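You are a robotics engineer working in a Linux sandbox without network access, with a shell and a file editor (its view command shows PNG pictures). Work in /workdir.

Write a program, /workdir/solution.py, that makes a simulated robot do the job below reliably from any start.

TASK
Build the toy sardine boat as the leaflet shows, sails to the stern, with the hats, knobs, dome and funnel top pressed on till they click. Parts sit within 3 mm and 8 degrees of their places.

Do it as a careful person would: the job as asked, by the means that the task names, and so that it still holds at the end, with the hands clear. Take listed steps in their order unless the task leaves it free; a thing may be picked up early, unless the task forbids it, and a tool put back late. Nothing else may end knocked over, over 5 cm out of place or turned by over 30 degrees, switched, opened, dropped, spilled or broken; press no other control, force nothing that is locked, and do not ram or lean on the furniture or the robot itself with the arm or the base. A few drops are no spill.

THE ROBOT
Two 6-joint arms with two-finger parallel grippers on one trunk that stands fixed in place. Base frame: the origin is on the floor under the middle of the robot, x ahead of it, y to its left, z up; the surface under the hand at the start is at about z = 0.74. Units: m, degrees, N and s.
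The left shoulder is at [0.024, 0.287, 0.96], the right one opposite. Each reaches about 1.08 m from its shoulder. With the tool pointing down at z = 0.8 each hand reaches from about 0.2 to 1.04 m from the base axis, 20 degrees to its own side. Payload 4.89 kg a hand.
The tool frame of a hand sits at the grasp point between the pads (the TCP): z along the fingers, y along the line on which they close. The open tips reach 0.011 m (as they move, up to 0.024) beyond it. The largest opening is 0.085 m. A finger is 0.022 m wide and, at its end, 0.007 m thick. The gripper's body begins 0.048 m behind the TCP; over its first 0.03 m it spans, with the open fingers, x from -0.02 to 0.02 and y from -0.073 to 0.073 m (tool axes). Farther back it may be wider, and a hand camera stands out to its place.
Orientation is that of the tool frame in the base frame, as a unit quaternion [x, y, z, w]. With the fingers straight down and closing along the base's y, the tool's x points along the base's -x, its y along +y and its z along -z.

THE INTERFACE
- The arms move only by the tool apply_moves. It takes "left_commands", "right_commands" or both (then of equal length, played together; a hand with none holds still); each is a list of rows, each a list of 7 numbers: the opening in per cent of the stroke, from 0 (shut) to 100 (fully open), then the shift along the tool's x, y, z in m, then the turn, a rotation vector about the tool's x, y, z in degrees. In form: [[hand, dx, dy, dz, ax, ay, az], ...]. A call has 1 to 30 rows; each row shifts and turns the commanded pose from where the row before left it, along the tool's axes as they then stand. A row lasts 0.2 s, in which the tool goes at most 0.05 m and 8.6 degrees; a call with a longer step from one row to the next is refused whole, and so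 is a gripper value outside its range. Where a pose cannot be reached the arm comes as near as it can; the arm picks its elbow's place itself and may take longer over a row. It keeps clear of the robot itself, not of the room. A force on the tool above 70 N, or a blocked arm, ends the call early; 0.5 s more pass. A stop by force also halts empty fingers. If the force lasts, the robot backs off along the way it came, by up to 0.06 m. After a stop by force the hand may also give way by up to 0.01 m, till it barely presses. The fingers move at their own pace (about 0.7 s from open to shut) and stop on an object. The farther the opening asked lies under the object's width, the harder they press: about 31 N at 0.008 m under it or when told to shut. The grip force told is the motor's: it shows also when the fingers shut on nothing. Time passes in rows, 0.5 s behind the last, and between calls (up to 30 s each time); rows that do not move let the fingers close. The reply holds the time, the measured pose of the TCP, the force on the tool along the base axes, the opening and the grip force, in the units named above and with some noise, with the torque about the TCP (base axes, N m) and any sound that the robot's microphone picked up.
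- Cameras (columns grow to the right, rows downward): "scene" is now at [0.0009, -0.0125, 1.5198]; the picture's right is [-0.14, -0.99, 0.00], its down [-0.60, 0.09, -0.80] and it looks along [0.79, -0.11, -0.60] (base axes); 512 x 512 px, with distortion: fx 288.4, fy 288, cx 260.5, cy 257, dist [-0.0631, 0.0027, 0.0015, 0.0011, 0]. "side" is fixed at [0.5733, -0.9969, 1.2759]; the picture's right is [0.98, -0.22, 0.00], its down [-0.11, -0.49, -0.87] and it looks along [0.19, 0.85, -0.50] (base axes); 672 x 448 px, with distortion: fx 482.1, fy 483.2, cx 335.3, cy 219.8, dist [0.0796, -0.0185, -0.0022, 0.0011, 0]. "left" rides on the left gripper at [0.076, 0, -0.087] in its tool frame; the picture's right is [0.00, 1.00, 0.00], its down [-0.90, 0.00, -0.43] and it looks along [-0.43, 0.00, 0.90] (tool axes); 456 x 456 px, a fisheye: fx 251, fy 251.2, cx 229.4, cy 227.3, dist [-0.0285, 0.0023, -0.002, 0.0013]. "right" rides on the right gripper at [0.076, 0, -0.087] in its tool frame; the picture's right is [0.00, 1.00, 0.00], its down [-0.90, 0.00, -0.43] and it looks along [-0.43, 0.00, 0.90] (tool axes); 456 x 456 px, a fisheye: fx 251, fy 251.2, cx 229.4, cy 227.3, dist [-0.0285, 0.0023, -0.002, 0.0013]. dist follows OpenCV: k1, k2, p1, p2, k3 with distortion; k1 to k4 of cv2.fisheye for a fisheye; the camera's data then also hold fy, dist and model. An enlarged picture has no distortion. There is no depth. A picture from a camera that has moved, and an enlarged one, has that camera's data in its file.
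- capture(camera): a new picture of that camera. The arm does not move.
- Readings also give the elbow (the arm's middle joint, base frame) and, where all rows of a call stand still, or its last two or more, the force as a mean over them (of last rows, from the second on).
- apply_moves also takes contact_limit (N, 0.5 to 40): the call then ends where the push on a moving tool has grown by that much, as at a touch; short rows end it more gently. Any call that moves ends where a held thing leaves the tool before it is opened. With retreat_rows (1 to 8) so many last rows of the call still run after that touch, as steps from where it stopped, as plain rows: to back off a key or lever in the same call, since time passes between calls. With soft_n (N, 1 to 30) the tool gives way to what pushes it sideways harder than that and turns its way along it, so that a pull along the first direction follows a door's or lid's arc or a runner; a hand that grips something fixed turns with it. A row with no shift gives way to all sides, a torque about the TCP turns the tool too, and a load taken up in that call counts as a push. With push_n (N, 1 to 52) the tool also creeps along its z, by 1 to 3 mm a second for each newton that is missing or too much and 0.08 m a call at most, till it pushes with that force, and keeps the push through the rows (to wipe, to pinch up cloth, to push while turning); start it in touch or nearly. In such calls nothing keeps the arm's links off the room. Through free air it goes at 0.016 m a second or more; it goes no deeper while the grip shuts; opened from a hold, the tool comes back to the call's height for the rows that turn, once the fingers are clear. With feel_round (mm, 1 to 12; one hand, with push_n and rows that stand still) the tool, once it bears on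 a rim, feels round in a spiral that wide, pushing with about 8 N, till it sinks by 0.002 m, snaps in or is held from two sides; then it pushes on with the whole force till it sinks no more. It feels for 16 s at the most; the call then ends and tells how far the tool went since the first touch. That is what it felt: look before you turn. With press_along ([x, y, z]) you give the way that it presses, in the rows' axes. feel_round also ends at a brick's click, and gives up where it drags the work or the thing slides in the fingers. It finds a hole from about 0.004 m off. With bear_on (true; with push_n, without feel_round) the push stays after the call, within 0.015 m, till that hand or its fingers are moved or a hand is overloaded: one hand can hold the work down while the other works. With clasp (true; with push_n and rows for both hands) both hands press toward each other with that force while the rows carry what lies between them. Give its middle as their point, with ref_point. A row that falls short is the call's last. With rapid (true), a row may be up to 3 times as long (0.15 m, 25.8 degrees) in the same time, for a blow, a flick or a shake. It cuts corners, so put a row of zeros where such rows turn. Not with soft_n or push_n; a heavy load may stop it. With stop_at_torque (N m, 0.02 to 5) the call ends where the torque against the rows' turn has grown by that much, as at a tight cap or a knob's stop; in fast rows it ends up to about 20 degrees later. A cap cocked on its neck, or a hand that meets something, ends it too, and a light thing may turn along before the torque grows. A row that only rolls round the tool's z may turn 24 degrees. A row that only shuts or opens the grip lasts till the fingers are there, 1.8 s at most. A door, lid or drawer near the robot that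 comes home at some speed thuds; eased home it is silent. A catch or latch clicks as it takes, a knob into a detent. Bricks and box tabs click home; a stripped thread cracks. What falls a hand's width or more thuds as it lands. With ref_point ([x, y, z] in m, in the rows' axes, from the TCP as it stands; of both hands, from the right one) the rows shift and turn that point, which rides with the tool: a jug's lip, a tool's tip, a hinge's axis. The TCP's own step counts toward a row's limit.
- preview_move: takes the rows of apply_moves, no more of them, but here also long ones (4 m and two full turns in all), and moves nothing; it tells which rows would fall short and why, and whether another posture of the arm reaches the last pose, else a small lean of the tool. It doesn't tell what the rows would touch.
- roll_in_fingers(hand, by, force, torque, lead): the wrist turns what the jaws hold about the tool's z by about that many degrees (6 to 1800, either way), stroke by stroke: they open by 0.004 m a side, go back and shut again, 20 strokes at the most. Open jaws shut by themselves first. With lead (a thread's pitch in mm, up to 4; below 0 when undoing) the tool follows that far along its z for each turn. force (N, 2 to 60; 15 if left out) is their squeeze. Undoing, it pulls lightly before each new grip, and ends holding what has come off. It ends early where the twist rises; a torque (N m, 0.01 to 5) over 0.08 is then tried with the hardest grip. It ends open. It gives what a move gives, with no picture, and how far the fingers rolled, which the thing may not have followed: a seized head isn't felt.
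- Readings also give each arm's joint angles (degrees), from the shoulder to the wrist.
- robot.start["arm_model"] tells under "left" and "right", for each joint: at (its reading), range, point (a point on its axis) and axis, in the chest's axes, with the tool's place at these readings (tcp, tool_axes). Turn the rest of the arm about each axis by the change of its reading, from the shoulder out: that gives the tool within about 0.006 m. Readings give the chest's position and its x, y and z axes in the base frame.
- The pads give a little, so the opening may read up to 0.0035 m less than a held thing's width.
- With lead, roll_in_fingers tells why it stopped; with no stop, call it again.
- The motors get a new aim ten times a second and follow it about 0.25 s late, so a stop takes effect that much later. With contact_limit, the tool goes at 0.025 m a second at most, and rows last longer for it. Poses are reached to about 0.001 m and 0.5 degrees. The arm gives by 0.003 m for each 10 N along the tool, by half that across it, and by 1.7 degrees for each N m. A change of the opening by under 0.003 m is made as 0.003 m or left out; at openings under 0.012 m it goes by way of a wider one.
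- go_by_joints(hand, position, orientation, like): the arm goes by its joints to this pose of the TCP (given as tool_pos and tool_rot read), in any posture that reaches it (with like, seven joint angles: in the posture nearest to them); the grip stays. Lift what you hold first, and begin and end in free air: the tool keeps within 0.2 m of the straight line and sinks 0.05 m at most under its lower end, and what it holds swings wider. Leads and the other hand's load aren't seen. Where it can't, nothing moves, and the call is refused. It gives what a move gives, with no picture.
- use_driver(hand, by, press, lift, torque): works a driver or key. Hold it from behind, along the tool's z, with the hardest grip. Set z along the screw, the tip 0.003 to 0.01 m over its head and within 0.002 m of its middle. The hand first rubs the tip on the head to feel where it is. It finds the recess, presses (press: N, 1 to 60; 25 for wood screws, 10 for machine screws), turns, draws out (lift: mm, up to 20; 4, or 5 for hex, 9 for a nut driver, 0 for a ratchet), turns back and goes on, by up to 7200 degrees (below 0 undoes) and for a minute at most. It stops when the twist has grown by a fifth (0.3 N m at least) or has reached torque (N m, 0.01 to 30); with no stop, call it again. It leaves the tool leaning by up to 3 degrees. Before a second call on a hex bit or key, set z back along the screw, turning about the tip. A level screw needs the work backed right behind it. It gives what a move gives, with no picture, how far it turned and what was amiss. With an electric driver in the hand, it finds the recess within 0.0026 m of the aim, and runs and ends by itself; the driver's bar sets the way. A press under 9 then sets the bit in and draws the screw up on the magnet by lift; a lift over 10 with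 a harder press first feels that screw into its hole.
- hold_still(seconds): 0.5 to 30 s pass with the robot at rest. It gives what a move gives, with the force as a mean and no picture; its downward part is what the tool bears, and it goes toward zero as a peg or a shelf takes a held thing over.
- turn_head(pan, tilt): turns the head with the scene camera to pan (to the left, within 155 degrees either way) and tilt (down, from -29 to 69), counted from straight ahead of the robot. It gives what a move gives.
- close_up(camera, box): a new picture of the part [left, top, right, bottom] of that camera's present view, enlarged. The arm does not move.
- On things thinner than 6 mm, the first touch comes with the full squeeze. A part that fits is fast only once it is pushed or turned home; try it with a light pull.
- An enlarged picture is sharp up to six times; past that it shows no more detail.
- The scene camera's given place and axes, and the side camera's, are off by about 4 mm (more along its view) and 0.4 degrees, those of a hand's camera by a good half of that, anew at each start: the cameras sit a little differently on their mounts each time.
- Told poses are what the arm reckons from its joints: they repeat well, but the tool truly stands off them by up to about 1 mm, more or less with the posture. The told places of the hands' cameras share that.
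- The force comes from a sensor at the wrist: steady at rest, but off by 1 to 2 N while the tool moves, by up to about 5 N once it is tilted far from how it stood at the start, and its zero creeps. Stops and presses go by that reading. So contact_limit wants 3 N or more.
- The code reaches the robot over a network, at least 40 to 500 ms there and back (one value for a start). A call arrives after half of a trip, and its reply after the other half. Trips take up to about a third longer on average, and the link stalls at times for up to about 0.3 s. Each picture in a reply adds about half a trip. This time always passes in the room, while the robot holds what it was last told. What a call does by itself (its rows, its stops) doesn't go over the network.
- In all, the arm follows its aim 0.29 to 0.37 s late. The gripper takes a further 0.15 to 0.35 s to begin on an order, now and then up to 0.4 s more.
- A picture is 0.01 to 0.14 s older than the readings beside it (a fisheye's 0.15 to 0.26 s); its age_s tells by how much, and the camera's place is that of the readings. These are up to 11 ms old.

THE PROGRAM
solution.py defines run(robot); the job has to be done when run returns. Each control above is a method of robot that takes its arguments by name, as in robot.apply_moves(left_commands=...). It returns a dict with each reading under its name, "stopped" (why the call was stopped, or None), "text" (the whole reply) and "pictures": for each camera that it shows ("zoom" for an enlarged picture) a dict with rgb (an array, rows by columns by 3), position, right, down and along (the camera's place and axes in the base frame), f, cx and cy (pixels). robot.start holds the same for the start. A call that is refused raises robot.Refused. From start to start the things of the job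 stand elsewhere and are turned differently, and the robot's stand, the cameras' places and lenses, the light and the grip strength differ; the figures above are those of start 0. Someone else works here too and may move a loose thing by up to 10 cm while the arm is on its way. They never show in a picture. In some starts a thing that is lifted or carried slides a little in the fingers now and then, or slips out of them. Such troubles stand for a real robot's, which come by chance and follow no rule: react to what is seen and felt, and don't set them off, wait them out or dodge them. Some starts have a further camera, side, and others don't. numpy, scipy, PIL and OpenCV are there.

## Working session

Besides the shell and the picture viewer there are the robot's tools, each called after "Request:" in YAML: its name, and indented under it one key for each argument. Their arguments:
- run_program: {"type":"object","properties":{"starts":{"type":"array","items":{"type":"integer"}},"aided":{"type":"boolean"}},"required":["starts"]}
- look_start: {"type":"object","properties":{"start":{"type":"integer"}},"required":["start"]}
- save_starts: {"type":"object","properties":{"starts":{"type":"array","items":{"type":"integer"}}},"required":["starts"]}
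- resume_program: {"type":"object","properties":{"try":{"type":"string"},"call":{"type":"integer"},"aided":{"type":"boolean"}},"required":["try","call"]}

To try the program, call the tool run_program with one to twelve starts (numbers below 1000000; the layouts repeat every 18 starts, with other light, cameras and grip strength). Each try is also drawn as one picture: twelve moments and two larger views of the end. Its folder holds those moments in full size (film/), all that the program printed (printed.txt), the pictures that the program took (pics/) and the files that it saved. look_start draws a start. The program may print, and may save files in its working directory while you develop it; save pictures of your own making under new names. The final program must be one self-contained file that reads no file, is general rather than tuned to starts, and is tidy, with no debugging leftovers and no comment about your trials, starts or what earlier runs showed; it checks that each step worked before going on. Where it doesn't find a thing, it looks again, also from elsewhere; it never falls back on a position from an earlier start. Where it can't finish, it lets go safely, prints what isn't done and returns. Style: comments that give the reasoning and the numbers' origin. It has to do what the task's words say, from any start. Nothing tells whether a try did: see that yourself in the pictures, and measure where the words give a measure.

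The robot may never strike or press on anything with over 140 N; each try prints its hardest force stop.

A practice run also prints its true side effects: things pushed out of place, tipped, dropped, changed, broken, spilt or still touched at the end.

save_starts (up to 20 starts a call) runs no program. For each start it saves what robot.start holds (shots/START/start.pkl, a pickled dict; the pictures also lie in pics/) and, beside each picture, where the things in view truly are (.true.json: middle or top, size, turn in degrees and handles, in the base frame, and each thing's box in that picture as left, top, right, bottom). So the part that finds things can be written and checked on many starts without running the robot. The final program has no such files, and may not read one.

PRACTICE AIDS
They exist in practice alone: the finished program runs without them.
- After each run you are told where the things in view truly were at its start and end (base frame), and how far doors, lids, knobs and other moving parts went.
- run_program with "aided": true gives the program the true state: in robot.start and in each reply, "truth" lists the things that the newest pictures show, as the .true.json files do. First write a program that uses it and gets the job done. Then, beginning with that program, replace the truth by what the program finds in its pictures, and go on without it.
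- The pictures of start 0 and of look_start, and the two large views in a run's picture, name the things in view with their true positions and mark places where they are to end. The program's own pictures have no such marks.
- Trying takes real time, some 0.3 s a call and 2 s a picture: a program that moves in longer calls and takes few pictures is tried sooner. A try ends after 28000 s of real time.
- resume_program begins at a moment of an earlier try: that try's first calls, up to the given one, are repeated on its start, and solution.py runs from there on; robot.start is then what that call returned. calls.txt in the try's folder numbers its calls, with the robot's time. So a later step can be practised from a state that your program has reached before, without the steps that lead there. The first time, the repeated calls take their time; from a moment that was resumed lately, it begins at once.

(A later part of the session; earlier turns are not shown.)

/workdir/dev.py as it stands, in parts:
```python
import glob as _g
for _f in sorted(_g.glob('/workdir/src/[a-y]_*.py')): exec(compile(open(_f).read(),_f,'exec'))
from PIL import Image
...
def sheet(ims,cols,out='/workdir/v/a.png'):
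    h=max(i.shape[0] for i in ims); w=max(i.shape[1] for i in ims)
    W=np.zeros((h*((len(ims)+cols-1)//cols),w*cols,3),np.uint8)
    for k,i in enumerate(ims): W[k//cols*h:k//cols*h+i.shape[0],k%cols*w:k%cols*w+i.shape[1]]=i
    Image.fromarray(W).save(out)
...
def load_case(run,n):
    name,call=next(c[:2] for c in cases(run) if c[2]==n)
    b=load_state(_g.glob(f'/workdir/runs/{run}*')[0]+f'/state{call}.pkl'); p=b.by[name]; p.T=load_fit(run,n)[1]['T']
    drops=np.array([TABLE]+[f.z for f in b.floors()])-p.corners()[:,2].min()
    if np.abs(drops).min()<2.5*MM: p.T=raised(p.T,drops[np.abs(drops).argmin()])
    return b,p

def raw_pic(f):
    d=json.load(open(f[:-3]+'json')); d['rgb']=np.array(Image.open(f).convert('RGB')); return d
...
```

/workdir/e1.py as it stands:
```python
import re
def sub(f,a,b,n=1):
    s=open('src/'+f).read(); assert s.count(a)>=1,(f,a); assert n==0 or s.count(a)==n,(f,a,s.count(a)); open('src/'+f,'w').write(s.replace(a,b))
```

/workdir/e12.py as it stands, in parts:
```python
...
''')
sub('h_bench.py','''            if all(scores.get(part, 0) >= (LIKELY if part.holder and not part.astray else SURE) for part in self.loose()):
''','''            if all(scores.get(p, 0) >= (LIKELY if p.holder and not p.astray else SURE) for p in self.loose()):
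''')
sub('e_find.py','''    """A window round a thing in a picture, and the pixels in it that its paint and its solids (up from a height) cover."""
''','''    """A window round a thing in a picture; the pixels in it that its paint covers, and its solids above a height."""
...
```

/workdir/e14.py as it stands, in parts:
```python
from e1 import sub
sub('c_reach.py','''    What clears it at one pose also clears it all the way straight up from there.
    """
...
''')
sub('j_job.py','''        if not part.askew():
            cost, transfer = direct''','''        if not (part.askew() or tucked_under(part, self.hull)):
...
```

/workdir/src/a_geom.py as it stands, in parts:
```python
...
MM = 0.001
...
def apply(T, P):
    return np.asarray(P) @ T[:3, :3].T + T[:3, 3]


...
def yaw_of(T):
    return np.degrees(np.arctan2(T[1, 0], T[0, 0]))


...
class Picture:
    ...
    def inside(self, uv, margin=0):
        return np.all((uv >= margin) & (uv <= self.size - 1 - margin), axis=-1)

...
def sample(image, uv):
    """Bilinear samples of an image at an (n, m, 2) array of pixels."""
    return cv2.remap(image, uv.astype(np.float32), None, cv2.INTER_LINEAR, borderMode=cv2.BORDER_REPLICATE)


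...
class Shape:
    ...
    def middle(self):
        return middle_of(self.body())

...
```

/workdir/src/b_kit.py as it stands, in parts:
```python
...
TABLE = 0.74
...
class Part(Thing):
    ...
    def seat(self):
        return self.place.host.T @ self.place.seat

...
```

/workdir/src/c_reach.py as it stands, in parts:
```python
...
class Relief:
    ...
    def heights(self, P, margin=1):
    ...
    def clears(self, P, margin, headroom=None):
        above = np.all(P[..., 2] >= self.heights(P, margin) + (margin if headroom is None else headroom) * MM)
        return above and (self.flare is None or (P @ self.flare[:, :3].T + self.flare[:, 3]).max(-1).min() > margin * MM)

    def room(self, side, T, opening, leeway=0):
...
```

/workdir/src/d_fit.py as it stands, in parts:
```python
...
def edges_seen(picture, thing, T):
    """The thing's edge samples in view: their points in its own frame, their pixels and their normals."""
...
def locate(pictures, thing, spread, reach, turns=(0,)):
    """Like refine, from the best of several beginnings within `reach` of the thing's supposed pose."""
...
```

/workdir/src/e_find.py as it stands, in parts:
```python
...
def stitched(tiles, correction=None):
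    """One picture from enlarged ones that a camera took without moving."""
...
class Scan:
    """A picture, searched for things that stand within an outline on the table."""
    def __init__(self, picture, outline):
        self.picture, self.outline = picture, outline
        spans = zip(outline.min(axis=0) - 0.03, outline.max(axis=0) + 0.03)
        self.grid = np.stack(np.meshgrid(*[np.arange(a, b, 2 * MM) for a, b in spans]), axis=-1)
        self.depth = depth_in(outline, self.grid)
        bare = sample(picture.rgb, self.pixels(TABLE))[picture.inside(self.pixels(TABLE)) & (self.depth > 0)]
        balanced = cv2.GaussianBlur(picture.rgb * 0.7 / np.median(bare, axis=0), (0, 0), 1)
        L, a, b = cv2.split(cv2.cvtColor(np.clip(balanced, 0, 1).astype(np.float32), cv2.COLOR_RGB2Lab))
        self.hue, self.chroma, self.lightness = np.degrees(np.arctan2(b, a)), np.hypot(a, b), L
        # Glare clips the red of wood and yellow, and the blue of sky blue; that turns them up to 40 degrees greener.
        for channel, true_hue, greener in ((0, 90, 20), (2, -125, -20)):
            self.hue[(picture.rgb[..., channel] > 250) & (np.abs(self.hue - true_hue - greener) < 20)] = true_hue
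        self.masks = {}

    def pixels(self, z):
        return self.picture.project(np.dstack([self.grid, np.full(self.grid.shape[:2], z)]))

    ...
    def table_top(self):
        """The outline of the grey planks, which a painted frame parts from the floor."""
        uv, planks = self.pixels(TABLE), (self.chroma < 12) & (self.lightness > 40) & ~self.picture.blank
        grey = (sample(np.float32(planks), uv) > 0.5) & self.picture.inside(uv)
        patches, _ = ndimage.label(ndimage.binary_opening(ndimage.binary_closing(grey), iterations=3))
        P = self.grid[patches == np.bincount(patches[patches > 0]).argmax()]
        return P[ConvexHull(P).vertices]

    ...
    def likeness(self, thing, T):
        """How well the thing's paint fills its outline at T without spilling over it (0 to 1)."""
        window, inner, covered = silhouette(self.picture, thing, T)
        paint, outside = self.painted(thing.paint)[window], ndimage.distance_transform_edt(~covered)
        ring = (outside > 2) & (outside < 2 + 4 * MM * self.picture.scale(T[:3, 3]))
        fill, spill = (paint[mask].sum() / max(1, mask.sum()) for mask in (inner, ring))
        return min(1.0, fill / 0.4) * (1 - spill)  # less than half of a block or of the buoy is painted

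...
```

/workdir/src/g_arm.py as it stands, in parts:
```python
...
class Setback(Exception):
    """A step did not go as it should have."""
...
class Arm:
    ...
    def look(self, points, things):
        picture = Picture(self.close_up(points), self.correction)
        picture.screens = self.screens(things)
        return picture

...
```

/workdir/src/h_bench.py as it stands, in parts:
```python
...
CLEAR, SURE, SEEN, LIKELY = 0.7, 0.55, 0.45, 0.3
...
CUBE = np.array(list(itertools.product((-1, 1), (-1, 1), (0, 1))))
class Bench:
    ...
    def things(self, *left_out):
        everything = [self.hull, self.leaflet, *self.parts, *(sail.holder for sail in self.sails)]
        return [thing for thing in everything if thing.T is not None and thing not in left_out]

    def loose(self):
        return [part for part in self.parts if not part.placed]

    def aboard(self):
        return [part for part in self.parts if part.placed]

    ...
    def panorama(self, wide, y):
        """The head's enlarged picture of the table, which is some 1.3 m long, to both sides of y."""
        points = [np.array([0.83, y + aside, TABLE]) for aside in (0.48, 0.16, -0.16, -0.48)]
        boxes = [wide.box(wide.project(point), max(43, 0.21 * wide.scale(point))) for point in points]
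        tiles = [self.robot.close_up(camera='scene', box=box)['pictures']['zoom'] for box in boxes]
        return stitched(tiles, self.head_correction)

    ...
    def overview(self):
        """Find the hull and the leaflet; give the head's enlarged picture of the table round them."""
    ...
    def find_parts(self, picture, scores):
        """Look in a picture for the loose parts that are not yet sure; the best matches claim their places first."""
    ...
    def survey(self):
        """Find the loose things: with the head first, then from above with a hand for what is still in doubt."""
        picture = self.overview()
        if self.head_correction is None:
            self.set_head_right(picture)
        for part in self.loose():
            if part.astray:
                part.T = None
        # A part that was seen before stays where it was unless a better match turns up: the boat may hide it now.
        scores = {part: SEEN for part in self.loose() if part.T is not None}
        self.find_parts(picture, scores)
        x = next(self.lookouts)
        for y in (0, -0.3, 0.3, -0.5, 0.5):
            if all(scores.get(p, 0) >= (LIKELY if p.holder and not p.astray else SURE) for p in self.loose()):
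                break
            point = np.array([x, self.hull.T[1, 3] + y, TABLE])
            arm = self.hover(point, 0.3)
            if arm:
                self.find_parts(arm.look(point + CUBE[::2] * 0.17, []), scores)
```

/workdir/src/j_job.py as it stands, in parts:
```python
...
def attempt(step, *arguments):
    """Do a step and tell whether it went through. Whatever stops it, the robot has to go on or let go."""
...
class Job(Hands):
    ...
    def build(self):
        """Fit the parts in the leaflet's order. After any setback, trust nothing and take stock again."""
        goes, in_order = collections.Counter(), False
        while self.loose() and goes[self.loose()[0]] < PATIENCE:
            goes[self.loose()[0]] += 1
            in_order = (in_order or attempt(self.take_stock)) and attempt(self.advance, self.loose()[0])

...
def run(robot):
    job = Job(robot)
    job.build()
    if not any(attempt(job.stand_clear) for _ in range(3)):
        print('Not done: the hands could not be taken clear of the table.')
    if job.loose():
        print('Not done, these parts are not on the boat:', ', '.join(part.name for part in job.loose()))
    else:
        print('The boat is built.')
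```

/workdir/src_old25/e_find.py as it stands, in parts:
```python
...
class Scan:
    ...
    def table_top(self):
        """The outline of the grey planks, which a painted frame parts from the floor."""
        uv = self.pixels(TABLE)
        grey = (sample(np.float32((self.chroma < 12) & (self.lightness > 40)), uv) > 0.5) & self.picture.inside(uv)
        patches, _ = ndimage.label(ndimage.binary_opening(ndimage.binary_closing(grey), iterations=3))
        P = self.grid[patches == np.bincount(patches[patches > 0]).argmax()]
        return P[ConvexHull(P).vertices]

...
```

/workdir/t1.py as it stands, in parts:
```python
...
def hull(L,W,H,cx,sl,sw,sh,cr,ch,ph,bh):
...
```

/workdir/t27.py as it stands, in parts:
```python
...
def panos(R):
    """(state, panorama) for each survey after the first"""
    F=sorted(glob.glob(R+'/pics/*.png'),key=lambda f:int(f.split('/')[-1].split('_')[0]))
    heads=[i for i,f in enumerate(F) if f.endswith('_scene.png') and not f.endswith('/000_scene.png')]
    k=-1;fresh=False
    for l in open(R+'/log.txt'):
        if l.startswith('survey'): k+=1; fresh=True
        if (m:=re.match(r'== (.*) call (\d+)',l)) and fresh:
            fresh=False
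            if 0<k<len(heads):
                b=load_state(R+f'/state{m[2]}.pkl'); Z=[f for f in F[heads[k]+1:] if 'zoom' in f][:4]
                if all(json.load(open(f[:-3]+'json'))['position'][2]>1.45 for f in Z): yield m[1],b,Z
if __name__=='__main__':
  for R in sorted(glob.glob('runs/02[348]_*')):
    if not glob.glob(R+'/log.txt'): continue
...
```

```bash
cd /workdir; cp -r src src_old26; cat > /tmp/ed.py <<'E'
import sys; sys.path.insert(0,'/workdir')
from e1 import sub
sub('c_reach.py','''        above = np.all(P[..., 2] >= self.heights(P, margin) + (margin if headroom is None else headroom) * MM)
        return above and (self.flare is None or (P @ self.flare[:, :3].T + self.flare[:, 3]).max(-1).min() > margin * MM)
''','''        if np.any(P[..., 2] < self.heights(P, margin) + (margin if headroom is None else headroom) * MM):
            return False
        return self.flare is None or (P @ self.flare[:, :3].T + self.flare[:, 3]).max(axis=-1).min() > margin * MM
''')
sub('h_bench.py','''        """The head's enlarged picture of the table, which is some 1.3 m long, to both sides of y."""
        points = [np.array([0.83, y + aside, TABLE]) for aside in (0.48, 0.16, -0.16, -0.48)]
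''','''        """The head's enlarged picture of the table, some 1.3 m long, to both sides of y; and of the boat's masts."""
        points = [np.array([0.83, y + aside, TABLE]) for aside in (0.48, 0.16, -0.16, -0.48)]
        points += [apply(sail.T, sail.shape.middle()) for sail in self.sails if sail.placed]
''')
sub('e_find.py','''        bare = sample(picture.rgb, self.pixels(TABLE))[picture.inside(self.pixels(TABLE)) & (self.depth > 0)]
''','''        uv = self.pixels(TABLE)
        shown = picture.inside(uv) & (sample(np.float32(picture.blank), uv) == 0)
        bare = sample(picture.rgb, uv)[shown & (self.depth > 0)]
''')
sub('e_find.py','''        self.hue, self.chroma, self.lightness = np.degrees(np.arctan2(b, a)), np.hypot(a, b), L
''','''        self.hue, self.chroma = np.degrees(np.arctan2(b, a)), np.hypot(a, b)
        self.lightness = np.where(picture.blank, -1, L)  # which matches no paint
''')
sub('e_find.py','''(self.chroma < 12) & (self.lightness > 40) & ~self.picture.blank''','''(self.chroma < 12) & (self.lightness > 40)''')
sub('h_bench.py','''                self.find_parts(arm.look(point + CUBE[::2] * 0.17, []), scores)
''','''                self.find_parts(arm.look(point + CUBE[::2] * 0.17, []), scores)

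    def inspect(self):
        """Look the boat over. A part that shows neither its edges nor its paint at its seat has come off again."""
        picture = self.overview()
        scan, picture.screens = Scan(picture, self.top), [(thing, thing.T) for thing in self.things()]
        for part in self.aboard():
            T, support = locate([picture], part, (3, 3, 1.5, 1.5, 1.5, 1.5), 8 * MM)
            in_view = len(edges_seen(picture, part, part.T)[0]) > 40  # half of what the smallest part shows
            if in_view and max(support, scan.likeness(part, T)) < SEEN:
                part.placed, part.astray = False, True
        if self.loose():
            raise Setback(f'the {self.loose()[0].name} does not show on the boat')
''')
sub('j_job.py','''    job.build()
    if not any''','''    job.build()
    if not job.loose() and not attempt(job.inspect):
        job.build()
    if not any''')
E
python3 /tmp/ed.py; awk 'length>120' src/[a-y]_*.py
cat > t28.py <<'E'
from t27 import *
for R in sorted(glob.glob('runs/02[348]_*')):
    if not glob.glob(R+'/log.txt'): continue
    last={}
    for name,b,Z in panos(R): last[name]=(b,Z)
    for name,(b,Z) in list(last.items())[-1:]:
        if len(b.aboard())<8: continue
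        p=stitched([raw_pic(f) for f in Z],b.head_correction); scan=Scan(p,b.top)
        p.screens=[(t,t.T) for t in [b.hull,*b.aboard()]]
        out=[]
        for q in b.parts:
            if not q.placed and q.place.host in b.loose(): continue
            q.T=q.seat(); n=len(edges_seen(p,q,q.T)[0])
            T2,s=locate([p],q,(3,3,1.5,1.5,1.5,1.5),8*MM); m=max(s,scan.likeness(q,T2))
            if not q.placed or m<0.75: out.append(f"{'' if q.placed else '!'}{q.name[:9]}:{m*100:.0f}/{n}")
        print(R[5:],*out,flush=True)
E
timeout 550 python3 t28.py
```

```text
023_start209 cabin:74/227 !mizzen sa:47/311 !main sail:35/356
023_start213 !lifebuoy:20/213 !green lam:20/89 !red lamp:54/75 !skipper:27/213 !deckhand:23/213 !mizzen sa:45/306 !main sail:34/380
023_start215 !gold knob:66/25
024_start218 cabin:71/229 !red hat:42/169 !mizzen sa:43/306 !main sail:30/379
024_start219 red lamp:65/71 !mizzen sa:41/341 !main sail:38/408
024_start220 !funnel to:41/140 !red lamp:53/73 !skipper:27/213 !deckhand:32/214 !mizzen sa:43/341 !main sail:50/460
024_start221 !green lam:36/89 !red hat:56/174 !mizzen sa:40/288 !main sail:37/349
024_start222 !red hat:47/174 !mizzen sa:43/311 !main sail:29/397
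024_start223 !skipper:39/214 !mizzen sa:47/261 !main sail:42/340
028_start224 wheelhous:72/104 red lamp:60/77 !white hat:35/174 !mizzen sa:34/312 !main sail:64/479
028_start225 !skipper:29/214 !main sail:52/347 !blue knob:31/73
028_start227 !radar dom:48/97 !aft sardi:43/132 !fore sard:57/164 !skipper:25/216 !gold knob:0/0
028_start228 !funnel to:50/140 red lamp:66/65 !skipper:35/215 !main sail:58/294 !blue knob:0/0
028_start229 !funnel:45/144 !radar dom:40/97 !funnel to:50/140 !lifebuoy:19/214 !mizzen sa:44/341 !gold knob:0/0
```

```bash
cd /workdir; python3 - <<'E'
from e1 import sub
sub('h_bench.py','scan.likeness(part, T)) < SEEN:','scan.likeness(part, T)) < SURE:')
E
cat t9.py; cat stats5.py; for s in 224 225 227; do echo "#### $s"; grep -E "^(==|DROP|SETBACK| pick|   examine|   truth| put on)" runs/028_start$s/log.txt | cut -c1-170 | tail -42; done
```

```text
from dev import *
rng=np.random.default_rng(1)
for a in sys.argv[1:]:
    run,n=a.split(':'); pics,part,by,D=load_full(run if '_' in run else '024_start'+run,int(n))
    m=part.shape.middle(); true=apply(D['T'],m)
    if part.holder:
        d=rng.normal(size=2); d*=0.3*part.shape.size()/norm(d)
        part.T=resting(part,(*(true[:2]+d),TABLE),turn('x',90),1)[0]
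    t=time.time(); T,s=how_it_lies(pics,part,0.02+0.4*part.shape.size(),[])
    print(a,part.name,'off',round(norm(apply(part.T,m)-true)*1e3),'->',round(norm(apply(T,m)-true)*1e3,1),'axis',round(np.degrees(np.arccos(min(1,T[:3,2]@D['T'][:3,2])))),s,round(time.time()-t),flush=True)
import sys,glob,re
for d in sorted(glob.glob(f'/workdir/runs/{sys.argv[1]}*')):
    ev={}; cur=None
    for l in open(d+'/log.txt'):
        if l.startswith('== '): cur=l[3:l.index(' call')]
        e=None
        if l.startswith('DROP'): e='DROP'
        elif 'examine' in l: e='ex'+re.search(r'tilt (\d+)',l)[1]+'/'+str(int(sorted(map(float,re.search(r's= \[([^]]*)\]',l)[1].split()))[-2]))
        elif l.startswith('SETBACK') and 'test drop' not in l: e='!'+l[8:l.index(' call')].replace('the '+cur,'').strip()[:22] if cur else l
        elif l.startswith('GIVEUP'): e='GIVEUP'
        elif l.startswith('ERROR'): e='ERROR'
        elif l.startswith(' put on table'): e='>tab'
        if e: ev.setdefault(cur,[]).append(e)
    print(d[-3:],open(d+'/log.txt').readlines()[-1].strip())
    for k,v in ev.items():
        if v!=['>tab']: print('   ',k,':',', '.join(v))
#### 224
   truth [0.854, 0.441, 0.82] yaw 160.0 tilt 5
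== mizzen sail call 764 t=3168
   examine mizzen sail guess [833.7 452.7 829. ] is [832.6 448.9 828.7] axis [  5.   8. 100.] tilt 5 s= [88. 85. 81.] f203
 pick mizzen sail left [180.  10. 105.   0.   0.] tw 0 pitch 14 at [829.  442.9 752.4] call 773
SETBACK the mizzen sail is not where it was seen call 777
   truth [0.854, 0.441, 0.82] yaw 160.0 tilt 5
== mizzen sail call 799 t=3322
   examine mizzen sail guess [934.  461.3 755. ] is [960.7 461.1 773.6] axis [ 37.  78. -51.] tilt 121 s= [20. 27. 23.] f213
SETBACK the mizzen sail is not where it was seen call 805
   truth [0.96, 0.46, 0.744] yaw 34.0 tilt 91
== mizzen sail call 827 t=3479
   examine mizzen sail guess [962.  489.3 755. ] is [984.6 465.2 745.4] axis [ 56. -83.  -1.] tilt 91 s= [88. 93. 89.] f221
 pick mizzen sail left [ 0. 16. 12.  0.  0.] tw 0 pitch -0 at [941.2 528.8 746.2] call 833
 put on table call 839
== main sail call 848 t=3588
 pick main sail right [180.  10. 155.   0.   0.] tw 0 pitch 34 at [ 887.9 -165.8  752. ] call 848
 put on hull call 858
DROP main sail at [915.1 -78.6 981.5] 8/21
SETBACK test drop of main sail call 862
   truth [0.983, -0.025, 0.771] yaw -156.0 tilt 67
== main sail call 884 t=3671
   examine main sail guess [960.  -74.7 755. ] is [936.2 -38.5 783.5] axis [-31.  87.  38.] tilt 67 s= [85. 94. 92.] f243
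 pick main sail left [  0.  10. 177.   0.   0.] tw 0 pitch -37 at [ 967.7 -127.2  744.2] call 892
 put on hull call 899
== main sail call 906 t=3854
 pick main sail right [270.   10.  173.5   0.    0. ] tw 0 pitch 25 at [895.3  21.3 782. ] call 906
SETBACK the main sail is not where it was seen call 911
   truth [0.892, -0.028, 0.875] yaw 86.0 tilt 1
== main sail call 933 t=3910
   examine main sail guess [1090.   -38.7  755. ] is [1072.1    3.8  782.6] axis [ -1. -95.  30.] tilt 73 s= [ 2. 40. 22.] f265
SETBACK the main sail is not where it was seen call 941
   truth [0.849, -0.015, 0.874] yaw 78.0 tilt 2
== main sail call 963 t=4153
   examine main sail guess [855.5  31.4 887.1] is [858.3  31.3 885.9] axis [ -3.  -2. 100.] tilt 2 s= [87. 95. 74.] f276
 pick main sail right [255.   10.  173.5   0.    0. ] tw 0 pitch 26 at [861.4  33.3 782.3] call 973
 put on main sail's holder call 980
== main sail call 987 t=4272
 pick main sail right [180.  10. 155.   0.   0.] tw 0 pitch 25 at [ 887.3 -165.3  750.6] call 987
 put on hull call 995
== gold knob call 1004 t=4305
 pick gold knob left [ 0.  15.   1.5  0.   0. ] tw 0 pitch 15 at [ 740.6 -210.8  740. ] call 1004
 put on main sail call 1012
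#### 225
== mizzen sail call 731 t=2931
 pick mizzen sail left [180.  10. 105.   0.   0.] tw 0 pitch 14 at [935.4 354.6 752. ] call 731
 put on hull call 739
DROP mizzen sail at [925.2 331.2 927.2] 2/17
SETBACK test drop of mizzen sail call 743
   truth [0.981, 0.318, 0.752] yaw -105.0 tilt 95
== mizzen sail call 765 t=2998
   examine mizzen sail guess [956.  301.3 755. ] is [982.9 292.9 749.2] axis [ 96. -25.  -9.] tilt 95 s= [82. 97. 85.] f155
 pick mizzen sail left [  0.  10. 127.   0.   0.] tw 0 pitch -22 at [908.6 312.2 756.2] call 771
 put on table call 777
   truth [0.679, 0.12, 0.744] yaw 90.0 tilt 91
== mizzen sail call 786 t=3136
   examine mizzen sail guess [671.5 143.3 746. ] is [670.7 143.7 746.1] axis [-100.    1.   -1.] tilt 91 s= [88. 93. 85.] f168
 pick mizzen sail left [  0.  10. 127.   0.   0.] tw 0 pitch -52 at [747.7 143.3 746.3] call 792
 put on hull call 799
== main sail call 809 t=3292
 pick main sail right [120.   10.  173.5   0.    0. ] tw 0 pitch 34 at [1001.7 -235.6  752. ] call 809
 put on hull call 818
DROP main sail at [ 992.  -193.8 1002.7] 2/19
SETBACK test drop of main sail call 822
   truth [1.041, -0.085, 0.744] yaw 160.0 tilt 90
== main sail call 844 t=3371
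   examine main sail guess [ 974.  -134.7  755. ] is [942.6 -90.4 775.6] axis [ 87. -40. -27.] tilt 105 s= [17. 32. 21.] f192
SETBACK the main sail is not where it was seen call 851
   truth [1.041, -0.085, 0.744] yaw 160.0 tilt 90
== main sail call 873 t=3541
   examine main sail guess [940.7 -20.9 882.3] is [927.2 -45.8 935.1] axis [-62.  73.  29.] tilt 73 s= [18. 44. 43.] f200
SETBACK the main sail is not where it was seen call 883
   truth [1.041, -0.085, 0.744] yaw 160.0 tilt 90
== main sail call 905 t=3725
   examine main sail guess [ 970.  -134.7  755. ] is [1002.5  -68.8  758.6] axis [31. 95. -6.] tilt 93 s= [40. 51. 33.] f208
SETBACK the main sail is not where it was seen call 912
   truth [1.041, -0.085, 0.744] yaw 160.0 tilt 90
== main sail call 934 t=3918
   examine main sail guess [1004.1 -231.4  854.1] is [1001.2 -302.9  839.2] axis [ 25.  42. -87.] tilt 151 s= [13. 33. 15.] f216
SETBACK the main sail is not where it was seen call 944
   truth [1.041, -0.085, 0.744] yaw 160.0 tilt 90
== main sail call 966 t=4158
SETBACK the main sail is not to be seen call 966
== blue knob call 974 t=4174
 pick blue knob left [ 0.  15.   1.5  0.   0. ] tw 0 pitch 0 at [875.  467.7 740. ] call 974
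 put on mizzen sail call 980
#### 227
DROP main sail at [ 866.7  111.4 1068.7] 15/32
SETBACK test drop of main sail call 896
   truth [0.739, 0.025, 0.744] yaw 74.0 tilt 90
== main sail call 918 t=3971
   examine main sail guess [788.  58. 755.] is [743.5  74.5 746.1] axis [-96.  27.  -1.] tilt 91 s= [99. 74. 79.] f237
 pick main sail left [  0.  10. 177.   0.   0.] tw 0 pitch 45 at [841.8  47.4 747.1] call 925
 put on mizzen sail's holder call 931
== main sail call 938 t=4165
 pick main sail left [285.   10.  173.5   0.    0. ] tw 0 pitch 25 at [846.3 457.2 751.6] call 938
 put on hull call 946
== blue knob call 957 t=4203
 pick blue knob left [ 0.  15.   1.5  0.   0. ] tw 0 pitch 15 at [856.8 522.2 740. ] call 957
 put on mizzen sail call 963
DROP blue knob at [908.7  42.3 963.3] 15/22
SETBACK test drop of blue knob call 967
== blue knob call 975 t=4239
   examine blue knob guess [915.3  89.8 843.5] is [918.3  91.9 843.9] axis [83. 55.  3.] tilt 88 s= [95. 87. 75.] f275
 pick blue knob left [ 0. 15.  3.  0.  0.] tw 0 pitch -13 at [912.5  88.1 843.5] call 981
 put on table call 987
== blue knob call 992 t=4296
   examine blue knob guess [681.1  60.  749.7] is [670.9  58.9 747.6] axis [  0.   0. 100.] tilt 0 s= [94. 98. 98.] f281
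 pick blue knob right [ 0.  15.   1.5  0.   0. ] tw 0 pitch 15 at [670.9  58.9 740. ] call 998
 put on mizzen sail call 1005
== gold knob call 1021 t=4372
 pick gold knob left [ 0.  15.   1.5  0.   0. ] tw 0 pitch 25 at [ 726.6 -170.2  740. ] call 1021
 put on main sail call 1029
DROP gold knob at [1003.2  219.4 1027.9] 18/22
SETBACK test drop of gold knob call 1033
== gold knob call 1043 t=4422
   examine gold knob guess [1083.7   75.1  747.1] is [1066.9   53.5  757.9] axis [-34.  73. -59.] tilt 126 s= [0. 0.] f291
SETBACK the gold knob is not where it was seen call 1048
== gold knob call 1059 t=4472
SETBACK the gold knob is not where it was seen call 1059
== gold knob call 1081 t=4538
   examine gold knob guess [1161.2  791.5  747.8] is [1165.1  800.6  765.5] axis [-0. 80. 60.] tilt 53 s= [47.  4.] f302
SETBACK the gold knob is not where it was seen call 1085
== gold knob call 1107 t=4613
   examine gold knob guess [1047.1  289.   789.4] is [1054.3  275.8  773.8] axis [98. 17.  4.] tilt 88 s= [0. 0. 0.] f310
SETBACK the gold knob is not where it was seen call 1115
== gold knob call 1125 t=4671
   examine gold knob guess [979.7  87.3 844.1] is [970.1  90.9 827.3] axis [-47. -82.  33.] tilt 71 s= [0. 0. 0.] f314
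SETBACK the gold knob is not where it was seen call 1131
```

```bash
cd /workdir; grep -E "^(==|DROP|SETBACK| pick|   examine|   truth| put on)" runs/028_start224/log.txt | cut -c1-150 | awk '/== white hat/{f=1} /== red hat/{f=0} f' ; grep -E "^(==|DROP|SETBACK| pick|   examine|   truth| put on)" runs/028_start224/log.txt | cut -c1-150 | awk '/== mizzen/{f=1} /call 764/{f=0} f'; python3 stats5.py 028
```

```text
== white hat call 510 t=2068
 pick white hat right [ 0.  17.6  2.5  0.   0. ] tw 0 pitch 45 at [ 928.2 -322.   740. ] call 510
 put on skipper call 517
DROP white hat at [ 918.9 -319.   979. ] 4/27
SETBACK test drop of white hat call 521
== white hat call 529 t=2116
   examine white hat guess [ 903.1 -309.5  745.6] is [ 902.5 -308.6  746.5] axis [   1.   -3. -100.] tilt 178 s= [86. 82. 61.] f111
 pick white hat right [ 0.  26.   0.7  0.   0. ] tw 0 pitch -58 at [ 902.4 -308.5  751.3] call 535
 put on table call 541
SETBACK the white hat has slipped call 543
== white hat call 551 t=2251
   examine white hat guess [643.2   1.6 745.6] is [642.6   1.6 746.6] axis [   2.   -2. -100.] tilt 179 s= [86. 73. 62.] f115
 pick white hat right [ 0.  26.   0.7  0.   0. ] tw 0 pitch -58 at [642.5   1.7 751.3] call 557
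 put on table call 564
== white hat call 570 t=2370
   examine white hat guess [680.9  60.  753.9] is [698.5  58.3 745.7] axis [  -3.   -1. -100.] tilt 178 s= [67. 71. 74.] f121
 pick white hat left [ 0.  26.   0.7  0.   0. ] tw 0 pitch -58 at [698.7  58.3 751.3] call 580
 put on table call 587
== white hat call 594 t=2474
   examine white hat guess [680.9  60.  753.9] is [699.7  58.9 745.8] axis [  -2.   -3. -100.] tilt 178 s= [61. 74. 76.] f127
 pick white hat left [ 0.  26.   0.7  0.   0. ] tw 0 pitch 45 at [699.8  59.1 751.3] call 602
 put on table call 608
== white hat call 615 t=2577
   examine white hat guess [677.8  58.2 753.8] is [664.   41.3 746.8] axis [   4.   -3. -100.] tilt 177 s= [87. 68. 83.] f133
 pick white hat right [ 0.  26.   0.7  0.   0. ] tw 0 pitch 45 at [663.7  41.5 751.4] call 622
 put on table call 628
== mizzen sail call 669 t=2768
 pick mizzen sail left [180.  10. 105.   0.   0.] tw 0 pitch 14 at [832.5 455.4 752.1] call 669
 put on hull call 677
DROP mizzen sail at [904.3 360.3 947.5] 10/21
SETBACK test drop of mizzen sail call 681
   truth [1.01, 0.414, 0.744] yaw -38.0 tilt 91
== mizzen sail call 703 t=2841
   examine mizzen sail guess [1000.   377.3  755. ] is [1034.1  405.4  745.3] axis [62. 79. -2.] tilt 91 s= [89. 86. 86.] f153
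 pick mizzen sail left [ 0. 16. 12.  0.  0.] tw 0 pitch -7 at [986.4 344.9 747.1] call 709
 put on table call 715
   truth [0.68, 0.18, 0.744] yaw 90.0 tilt 91
== mizzen sail call 721 t=2975
   examine mizzen sail guess [671.5 203.5 746. ] is [671.1 203.  745.8] axis [-100.   -0.   -1.] tilt 90 s= [89. 95. 97.] f166
 pick mizzen sail left [  0.  10. 127.   0.   0.] tw 0 pitch 45 at [748.1 203.  746.2] call 727
 put on mizzen sail's holder call 733
SETBACK the mizzen sail is not seen in the fingers call 736
 put on mizzen sail's holder call 737
SETBACK the mizzen sail is not seen in the fingers call 740
   truth [0.854, 0.441, 0.82] yaw 160.0 tilt 5
== mizzen sail call 799 t=3322
   examine mizzen sail guess [934.  461.3 755. ] is [960.7 461.1 773.6] axis [ 37.  78. -51.] tilt 121 s= [20. 27. 23.] f213
SETBACK the mizzen sail is not where it was seen call 805
   truth [0.96, 0.46, 0.744] yaw 34.0 tilt 91
== mizzen sail call 827 t=3479
   examine mizzen sail guess [962.  489.3 755. ] is [984.6 465.2 745.4] axis [ 56. -83.  -1.] tilt 91 s= [88. 93. 89.] f221
 pick mizzen sail left [ 0. 16. 12.  0.  0.] tw 0 pitch -0 at [941.2 528.8 746.2] call 833
 put on table call 839
== main sail call 848 t=3588
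 pick main sail right [180.  10. 155.   0.   0.] tw 0 pitch 34 at [ 887.9 -165.8  752. ] call 848
 put on hull call 858
DROP main sail at [915.1 -78.6 981.5] 8/21
SETBACK test drop of main sail call 862
   truth [0.983, -0.025, 0.771] yaw -156.0 tilt 67
== main sail call 884 t=3671
   examine main sail guess [960.  -74.7 755. ] is [936.2 -38.5 783.5] axis [-31.  87.  38.] tilt 67 s= [85. 94. 92.] f243
 pick main sail left [  0.  10. 177.   0.   0.] tw 0 pitch -37 at [ 967.7 -127.2  744.2] call 892
 put on hull call 899
== main sail call 906 t=3854
 pick main sail right [270.   10.  173.5   0.    0. ] tw 0 pitch 25 at [895.3  21.3 782. ] call 906
SETBACK the main sail is not where it was seen call 911
   truth [0.892, -0.028, 0.875] yaw 86.0 tilt 1
== main sail call 933 t=3910
   examine main sail guess [1090.   -38.7  755. ] is [1072.1    3.8  782.6] axis [ -1. -95.  30.] tilt 73 s= [ 2. 40. 22.] f265
SETBACK the main sail is not where it was seen call 941
   truth [0.849, -0.015, 0.874] yaw 78.0 tilt 2
== main sail call 963 t=4153
   examine main sail guess [855.5  31.4 887.1] is [858.3  31.3 885.9] axis [ -3.  -2. 100.] tilt 2 s= [87. 95. 74.] f276
 pick main sail right [255.   10.  173.5   0.    0. ] tw 0 pitch 26 at [861.4  33.3 782.3] call 973
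 put on main sail's holder call 980
== main sail call 987 t=4272
 pick main sail right [180.  10. 155.   0.   0.] tw 0 pitch 25 at [ 887.3 -165.3  750.6] call 987
 put on hull call 995
== gold knob call 1004 t=4305
 pick gold knob left [ 0.  15.   1.5  0.   0. ] tw 0 pitch 15 at [ 740.6 -210.8  740. ] call 1004
 put on main sail call 1012
224 end 1026 4353
    wheelhouse : DROP, ex59/33, !is not where it was se, !is not to be seen, ex6/96, >tab
    fore sardine block : DROP, ex177/93, >tab, ex91/93, >tab
    lifebuoy : !has slipped, ex0/75
    red lamp : DROP, ex85/81, >tab, ex0/100
    deckhand : DROP, ex91/81, >tab, ex0/88
    white hat : DROP, ex178/82, >tab, !has slipped, ex179/73, >tab, ex178/71, >tab, ex178/74, >tab, ex177/83, >tab, GIVEUP
    red hat : DROP, ex0/96
    mizzen sail : DROP, ex91/86, >tab, ex90/95, !is not seen in the fin, !is not seen in the fin, ex5/85, !is not where it was se, ex121/23, !is not where it was se, ex91/89, >tab, GIVEUP
    main sail : DROP, ex67/92, !is not where it was se, ex73/22, !is not where it was se, ex2/87
225 end 1003 4251
    cabin : DROP, ex0/93
    wheelhouse : DROP, ex16/86, >tab
    radar dome : DROP, ex0/98
    funnel top : DROP, ex153/81, >tab, ex179/87, >tab, ex86/83, >tab, ex0/95
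    fore sardine block : >tab, DROP, ex0/95, >tab
    lifebuoy : DROP, ex0/70
    green lamp : DROP, ex0/100
    red lamp : DROP, ex84/74, >tab, ex0/100
    skipper : DROP, ex91/26, !is not where it was se, ex163/19, !is not where it was se, ex138/13, !is not where it was se, !is not to be seen, !is not to be seen, GIVEUP
    deckhand : DROP, ex90/83, >tab
    mizzen sail : DROP, ex95/85, >tab, ex91/88
    main sail : DROP, ex105/21, !is not where it was se, ex73/43, !is not where it was se, ex93/40, !is not where it was se, ex151/15, !is not where it was se, !is not to be seen, GIVEUP
226 end 1148 5699
    cabin : >tab, DROP, ex0/89, !has slipped, ex31/20, !is not where it was se, ex0/87
    funnel : DROP, ex90/95, >tab, !is not where it was se, ex87/16, !is not where it was se, ex0/22, !is not where it was se, ex89/32, !is not where it was se, GIVEUP
    aft sardine block : DROP, ex0/95
    fore sardine block : DROP, ex0/89
    green lamp : DROP, ex89/86, !no grip takes  on from, ex88/89, !no grip takes  on from, GIVEUP
    skipper : DROP, ex71/81, >tab, ex0/9, !is not where it was se, ex90/19, !is not where it was se, ex135/9, !is not where it was se, ex118/7, !is not where it was se, GIVEUP
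    deckhand : >tab, DROP, ex89/84, >tab, !is not where it was se, ex154/12, !is not where it was se, ex120/4, !is not where it was se, ex0/8, !is not where it was se, GIVEUP
    mizzen sail : DROP, ex112/73, >tab, ex89/14, !is not where it was se, ex102/21, !is not where it was se, ex93/30, !is not where it was se, ex93/19, !is not where it was se, GIVEUP
    main sail : DROP, ex89/90, >tab, ex111/23, !is not where it was se, ex76/37, !is not where it was se, ex82/34, !is not where it was se, !is not to be seen, GIVEUP
227 end 1133 4698
    cabin : DROP, ex0/96
    wheelhouse : DROP, ex0/96
    funnel : DROP, ex90/95, >tab
    radar dome : DROP, ex91/63, !no grip takes  on from, ex51/8, !is not where it was se, ex97/12, !is not where it was se, ex60/13, !is not where it was se, ex64/0, !is not where it was se, GIVEUP
    aft sardine block : !is not home, ex0/96, >tab, !the hull is not where , >tab, ex0/93, !the left arm did not g, >tab, !the left arm did not g, ex0/94, !the left arm did not g, >tab, !the left arm did not g, ex0/94, !the left arm did not g, GIVEUP, >tab, !the left arm did not g
    fore sardine block : !is not to be seen, ex26/99, !no grip takes  on from, ex27/92, !no grip takes  on from, GIVEUP
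    green lamp : DROP, ex135/87, >tab, ex0/97
    skipper : DROP, ex89/79, !no grip takes  on from, ex89/77, !no grip takes  on from, GIVEUP
    deckhand : DROP, ex0/93
    mizzen sail : DROP, ex91/88, >tab, ex91/90
    main sail : DROP, ex91/79
    blue knob : DROP, ex88/87, >tab, ex0/98
    gold knob : DROP, ex126/0, !is not where it was se, !is not where it was se, ex53/4, !is not where it was se, ex88/0, !is not where it was se, ex71/0, !is not where it was se, GIVEUP
228 end 978 4301
    cabin : DROP, ex0/94
    roof : DROP, ex0/7, !is not where it was se, ex0/96
    radar dome : DROP, ex91/100, >tab, ex90/95, >tab, ex0/89
    funnel top : DROP, ex91/0, !is not where it was se, ex86/71, !no grip takes  on from, ex86/69, !no grip takes  on from, GIVEUP
    aft sardine block : DROP, ex0/94
    fore sardine block : DROP, ex179/96, >tab, ex89/100, >tab
    red lamp : DROP, ex3/100
    skipper : !is not where it was se, ex165/6, !is not where it was se, ex162/15, !is not where it was se, !is not to be seen, !is not to be seen, !is not to be seen, GIVEUP
    deckhand : >tab, DROP, ex91/84, >tab
    red hat : >tab, DROP, ex0/90, >tab
    mizzen sail : DROP, ex120/85, >tab, ex140/14, !is not where it was se, ex91/94
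    main sail : DROP, ex24/86
229 end 712 3193
    roof : DROP, ex0/95
    funnel : DROP, ex89/93, !no grip takes  on from, ex90/92, !no grip takes  on from, GIVEUP
    fore sardine block : DROP, ex180/99, >tab, ex90/98, >tab
    lifebuoy : DROP, ex0/67, !no grip takes  on from, ex0/67, !no grip takes  on from, GIVEUP
    green lamp : DROP, ex0/94
    skipper : DROP, ex90/73, >tab
    deckhand : >tab, DROP, ex90/82, >tab, ex90/78, >tab, ex0/84
    mizzen sail : DROP, ex91/82, !no grip takes  on from, ex91/84, !no grip takes  on from, GIVEUP
    main sail : DROP, ex105/91, >tab, ex91/90
    gold knob : DROP, ex88/98, !no grip takes  on from, ex87/90, !no grip takes  on from, GIVEUP
```

```bash
cd /workdir; cat t12.py; cat t23.py; grep -n "LEANS" src/*.py; for s in 226 227 228 229; do grep -B3 "no grip takes" runs/028_start$s/log.txt | grep examine | cut -c1-160 | sed "s/^/$s /"; done; cat x4.py x5.py
```

```text
from dev import *
lean=lambda T:np.degrees(np.arccos(-T[2,2]))*(1 if T[2,0]<=0 else -1)
for a in sys.argv[1:]:
    run,n=a.split(':'); b,p=load_case(run if '_' in run else '024_start'+run,int(n))
    print('==',a,p.name,apply(p.T,p.shape.middle()),round(tilt_of(p.T)))
    def carry(p,x):
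        p.T=x.place.host.T@x.place.seat; p.placed=x.place is p.place; tl=tilt_of(p.T)
        print(f'  {x.side} c{x.grip.cost:.1f} w{x.grip.width:.0f} z{x.grip.low:.0f} [{lean(x.pick):.0f}>{lean(x.put):.0f} t{tl:.0f} dz{(x.put@x.hold)[2,3]*1e3-p.T[2,3]*1e3:.0f}{" ok" if p.placed else ""}]',x.slant[:2],x.place.host.name,p.T[:3,3], round(time.time()-t))
        if tl<60: p.T=upright(p.T); p.T[2,3]=TABLE if x.place.host is BARE_TABLE else p.T[2,3]
    b.carry=carry; t=time.time()
    try:
        for k in range(4):
            if not p.placed: b.advance(p)
    except Setback as e: print('  FAIL',e,round(time.time()-t))
from dev import *
import collections
for a in sys.argv[1:]:
    run,n=a.split(':'); b,p=load_case(run if '_' in run else '028_start'+run,int(n))
    things=b.things(p); near=[t for t in things if norm(t.corners()[:,:2]-apply(p.T,p.shape.middle())[:2]).min()<0.25 or t is b.hull]
    R={t.name:Relief([t]) for t in near}; C=collections.Counter(); n=0; relief=Relief(things)
    for (grip,tool),side in itertools.product(fallen_holds(p),MIRROR):
        if joints(side,raised(tool,headroom(p,grip))) is None or joints(side,tool) is None: continue
        n+=1; tips,rest=(apply(tool,P) for P in hand_points(round(gape(grip,0)))); arm=posture(side,joints(side,tool))[1]
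        if tips[:,2].min()<TABLE+1*MM or rest[:,2].min()<TABLE+2*MM or arm[:,2].min()<TABLE+8*MM: continue
        C[tuple(f'{k}:{w}' for k,r in R.items() for w,ok in (('t',r.clears(tips,1,1)),('r',r.clears(rest,2)),('a',r.clears(arm,8))) if not ok)]+=1
    print('==',a,p.name,'in hull frame',apply(inverse(b.hull.T)@p.T,p.shape.middle())*1e3,n,sum(C.values()))
    for k,v in sorted(C.items(),key=lambda kv:(len(kv[0]),-kv[1]))[:5]: print('    ',k,v)
src/f_plan.py:159:LEANS = (-58, 45)  # the pitches between which the gripper's body and the camera keep off the table
src/f_plan.py:194:        for pitch in np.arange(-60, 46, 7.5).clip(*LEANS):
src/f_plan.py:218:        if LEANS[0] <= pitch <= LEANS[1] + 1:
src/f_plan.py:272:            if LEANS[0] < square_on(way.hold) < LEANS[1] + 5:  # else the camera does not see the mast's foot
226    examine green lamp guess [855.  -73.6 748.6] is [856.1 -74.  748. ] axis [-61. -80.   2.] tilt 89 s= [86. 96. 76.] f122
226    examine green lamp guess [855.  -73.6 748.5] is [856.1 -74.  748. ] axis [-60. -80.   3.] tilt 88 s= [82. 97. 89.] f130
227    examine radar dome guess [631.4 175.4 768.5] is [645.7 179.2 751.9] axis [-29.  96.  -2.] tilt 91 s= [63. 46. 88.] f038
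227    examine fore sardine block guess [977.6 168.9 791.9] is [974.  136.4 802.7] axis [ 41. -15.  90.] tilt 26 s= [ 99. 100.  84.] f139
227    examine fore sardine block guess [970.2 137.3 791.6] is [974.1 136.3 802.2] axis [ 42. -16.  89.] tilt 27 s= [100.  89.  92.] f143
227    examine skipper guess [1099.9   -1.1  750.9] is [1100.6   -1.5  751. ] axis [ -2. 100.   2.] tilt 89 s= [79. 80. 75.] f171
227    examine skipper guess [1100.    -1.1  750.9] is [1100.5   -1.5  751.4] axis [ -2. 100.   1.] tilt 89 s= [76. 83. 77.] f174
228    examine funnel top guess [974.6 183.4 752.7] is [979.2 182.7 752.7] axis [17. 98.  8.] tilt 86 s= [71. 77. 64.] f052
228    examine funnel top guess [973.7 183.  752.4] is [979.4 182.5 752.8] axis [16. 98.  7.] tilt 86 s= [69. 77. 61.] f058
229    examine funnel guess [795.7 146.3 752.3] is [797.2 147.6 750.5] axis [67. 74.  1.] tilt 89 s= [93. 94. 83.] f027
229    examine funnel guess [795.6 146.3 752.3] is [797.2 147.4 750.5] axis [67. 74.  1.] tilt 90 s= [93. 90. 92.] f030
229    examine lifebuoy guess [804.4  54.8 744. ] is [803.3  55.  744.4] axis [ -0.  -0. 100.] tilt 0 s= [74. 67. 63.] f053
229    examine lifebuoy guess [804.4  54.8 744. ] is [804.   55.6 744. ] axis [ -0.  -0. 100.] tilt 0 s= [67. 74. 62.] f056
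229    examine mizzen sail guess [936.  308.9 755. ] is [970.3 321.  744.2] axis [92. 40. -1.] tilt 91 s= [82. 87. 79.] f107
229    examine mizzen sail guess [936.  308.9 755. ] is [969.8 321.1 744.4] axis [92. 40. -2.] tilt 91 s= [84. 88. 79.] f115
229    examine gold knob guess [ 861.5 -111.1  747.7] is [ 862.4 -110.6  747. ] axis [-96. -28.   3.] tilt 88 s= [ 98.  92. 100.] f175
229    examine gold knob guess [ 861.5 -111.1  747.7] is [ 862.5 -110.6  746.8] axis [-96. -28.   5.] tilt 87 s= [98. 90. 78.] f178
# drop test
DROP = dict(rng=None, done=set(), P=0.5)
_pick0 = Hands.pick
def _pick1(s, part, t):
    if DROP['rng'] is None: DROP['rng'] = np.random.default_rng(int(abs(s.arms['left'].correction[0, 3]) * 1e9) % 100000)
    _pick0(s, part, t)
    if part.name not in DROP['done']:
        DROP['done'].add(part.name); DROP['armed'] = DROP['rng'].random() < DROP['P'] or bool(part.holder)
Hands.pick = _pick1
_travel0, _go0 = Arm.travel, Arm.go
def _travel1(s, corners):
    if s.part and DROP.pop('armed', 0): DROP['now'] = True
    _travel0(s, corners)
def _go1(s, path):
    if DROP.pop('now', 0):
        k = int(DROP['rng'].integers(1, max(2, len(path) - 1)))
        s.follow(path[:k])
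        part, s.part = s.part, None
        s.jaws = min(STROKE, s.opening + 14); s.follow(path[k:k + 3] or [s.aimed]); s.follow([s.aimed]); s.jaws = 0; s.follow([s.aimed] * 4); s.part = part
        say('DROP', part.name, 'at', s.T[:3, 3] * 1e3, f'{k}/{len(path)}')
        raise Setback(f'test drop of {part.name}')
    _go0(s, path)
Arm.travel, Arm.go = _travel1, _go1
# give up early; pick the state by the clock
SKIP = set()
Bench.loose = lambda s: [p for p in s.parts if not p.placed and p.name not in SKIP]
TN = {'cabin': 'boat cabin', 'wheelhouse': 'boat wheelhouse', 'roof': 'wheelhouse roof', 'funnel': 'boat funnel', 'red lamp': 'red boat lamp', 'green lamp': 'green boat lamp', 'lifebuoy': 'boat lifebuoy', 'skipper': 'toy skipper', 'deckhand': 'toy deckhand', 'aft sardine block': 'sardine block', 'fore sardine block': 'sardine block'}
GOES = 6
def _build(s):
    goes, in_order, nogrip = collections.Counter(), False, collections.Counter()
    while s.loose():
        part = s.loose()[0]
        goes[part] += 1
        if goes[part] > GOES or sum(f'no grip takes the {part.name}' in l for l in DBG['log']) > 1:
            say('GIVEUP', part.name); print('GIVEUP', part.name)
            part.astray = False
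            SKIP.update(p.name for p in s.loose() if p is part or p.place.host is part or (part in s.parts[:4] and p.place.host is s.hull and -0.08 < p.place.seat[0, 3] < -0.04))
            continue
        in_order = (in_order or attempt(s.take_stock))
        part = s.loose()[0]
        t = DBG.get('truth', {}).get(TN.get(part.name, part.name))
        if part.astray and t: say('   truth', t['centre'], 'yaw', t['yaw'], 'tilt', t['tilt'])
        in_order = in_order and attempt(s.advance, part)
Job.build = _build
def attempt(step, *a):
    try: step(*a)
    except Setback as e: return False
    except Exception as e: say('ERROR', traceback.format_exc()); print('ERROR', repr(e)); flush(); return False
    return True
STATES = {}
_run5 = run
def run(robot):
    global STATE, ASTRAY
    if STATES:
        STATE, ASTRAY, skip = STATES[min(STATES, key=lambda c: abs(c - robot.start['clock']))]; SKIP.update(skip)
    _run5(robot)
```

```bash
cd /workdir; timeout 560 python3 t23.py 227:139 227:171 228:52 229:107 229:175; python3 - <<'E'
from dev import *
for r,n in (('227',171),('228',52),('229',107),('229',175)):
    b,p=load_case('028_start'+r,n); print(r,p.name,'hull',b.hull.T[:2,3],yaw_of(b.hull.T),'leaflet',b.leaflet.T[:2,3],yaw_of(b.leaflet.T))
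ims=[np.array(Image.open(f'runs/028_start{r}/f{n:03d}.jpg')) for r,n in (('227',171),('228',52),('229',107),('229',175))]
sheet([cv2.resize(i,(1050,350)) for i in ims],1)
E
```

```text
== 227:139 fore sardine block in hull frame [10.51 -5.29 19.72] 968 968
     ('roof:t',) 198
     ('roof:t', 'roof:r') 82
     ('cabin:t', 'roof:t') 24
     ('hull:r', 'roof:t') 8
     ('hull:r', 'roof:t', 'roof:r') 86
== 227:171 skipper in hull frame [ -57.7  -179.73  -30.89] 0 0
== 228:52 funnel top in hull frame [-196.81  -12.05  -29.16] 335 292
     ('hull:t', 'hull:r') 140
     ('hull:t', 'mizzen sail:r') 36
     ('hull:t', 'hull:r', 'mizzen sail:r') 96
     ('hull:t', 'hull:r', 'roof:r') 12
     ('hull:t', 'hull:r', 'cabin:r', 'roof:r') 8
== 229:107 mizzen sail in hull frame [-242.62  104.73  -36.3 ] 16 12
     ('leaflet:t',) 4
     ('leaflet:t', 'leaflet:r') 6
     ('hull:r', 'leaflet:t') 2
== 229:175 gold knob in hull frame [184.94 -18.33 -34.33] 341 295
     ('hull:t',) 40
     ('hull:t', 'hull:r') 199
     ('hull:t', 'hull:r', 'main sail:r', 'main sail:a') 40
     ('hull:t', 'hull:r', 'green lamp:r', 'main sail:r', 'main sail:a') 8
     ('hull:t', 'hull:r', 'green lamp:r', 'red lamp:r', 'main sail:r') 4
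227 skipper hull [0.96 0.13] 63.919627795370275 leaflet [1.11 0.17] 4.73076828661563
228 funnel top hull [ 0.98 -0.01] -93.361814522072 leaflet [ 1.14 -0.02] -10.003398632484734
229 mizzen sail hull [0.87 0.07] -87.99186241542169 leaflet [1.05 0.13] 7.221894510584309
229 gold knob hull [0.87 0.07] -87.97952822181236 leaflet [1.04 0.13] 6.1770123680786595
```

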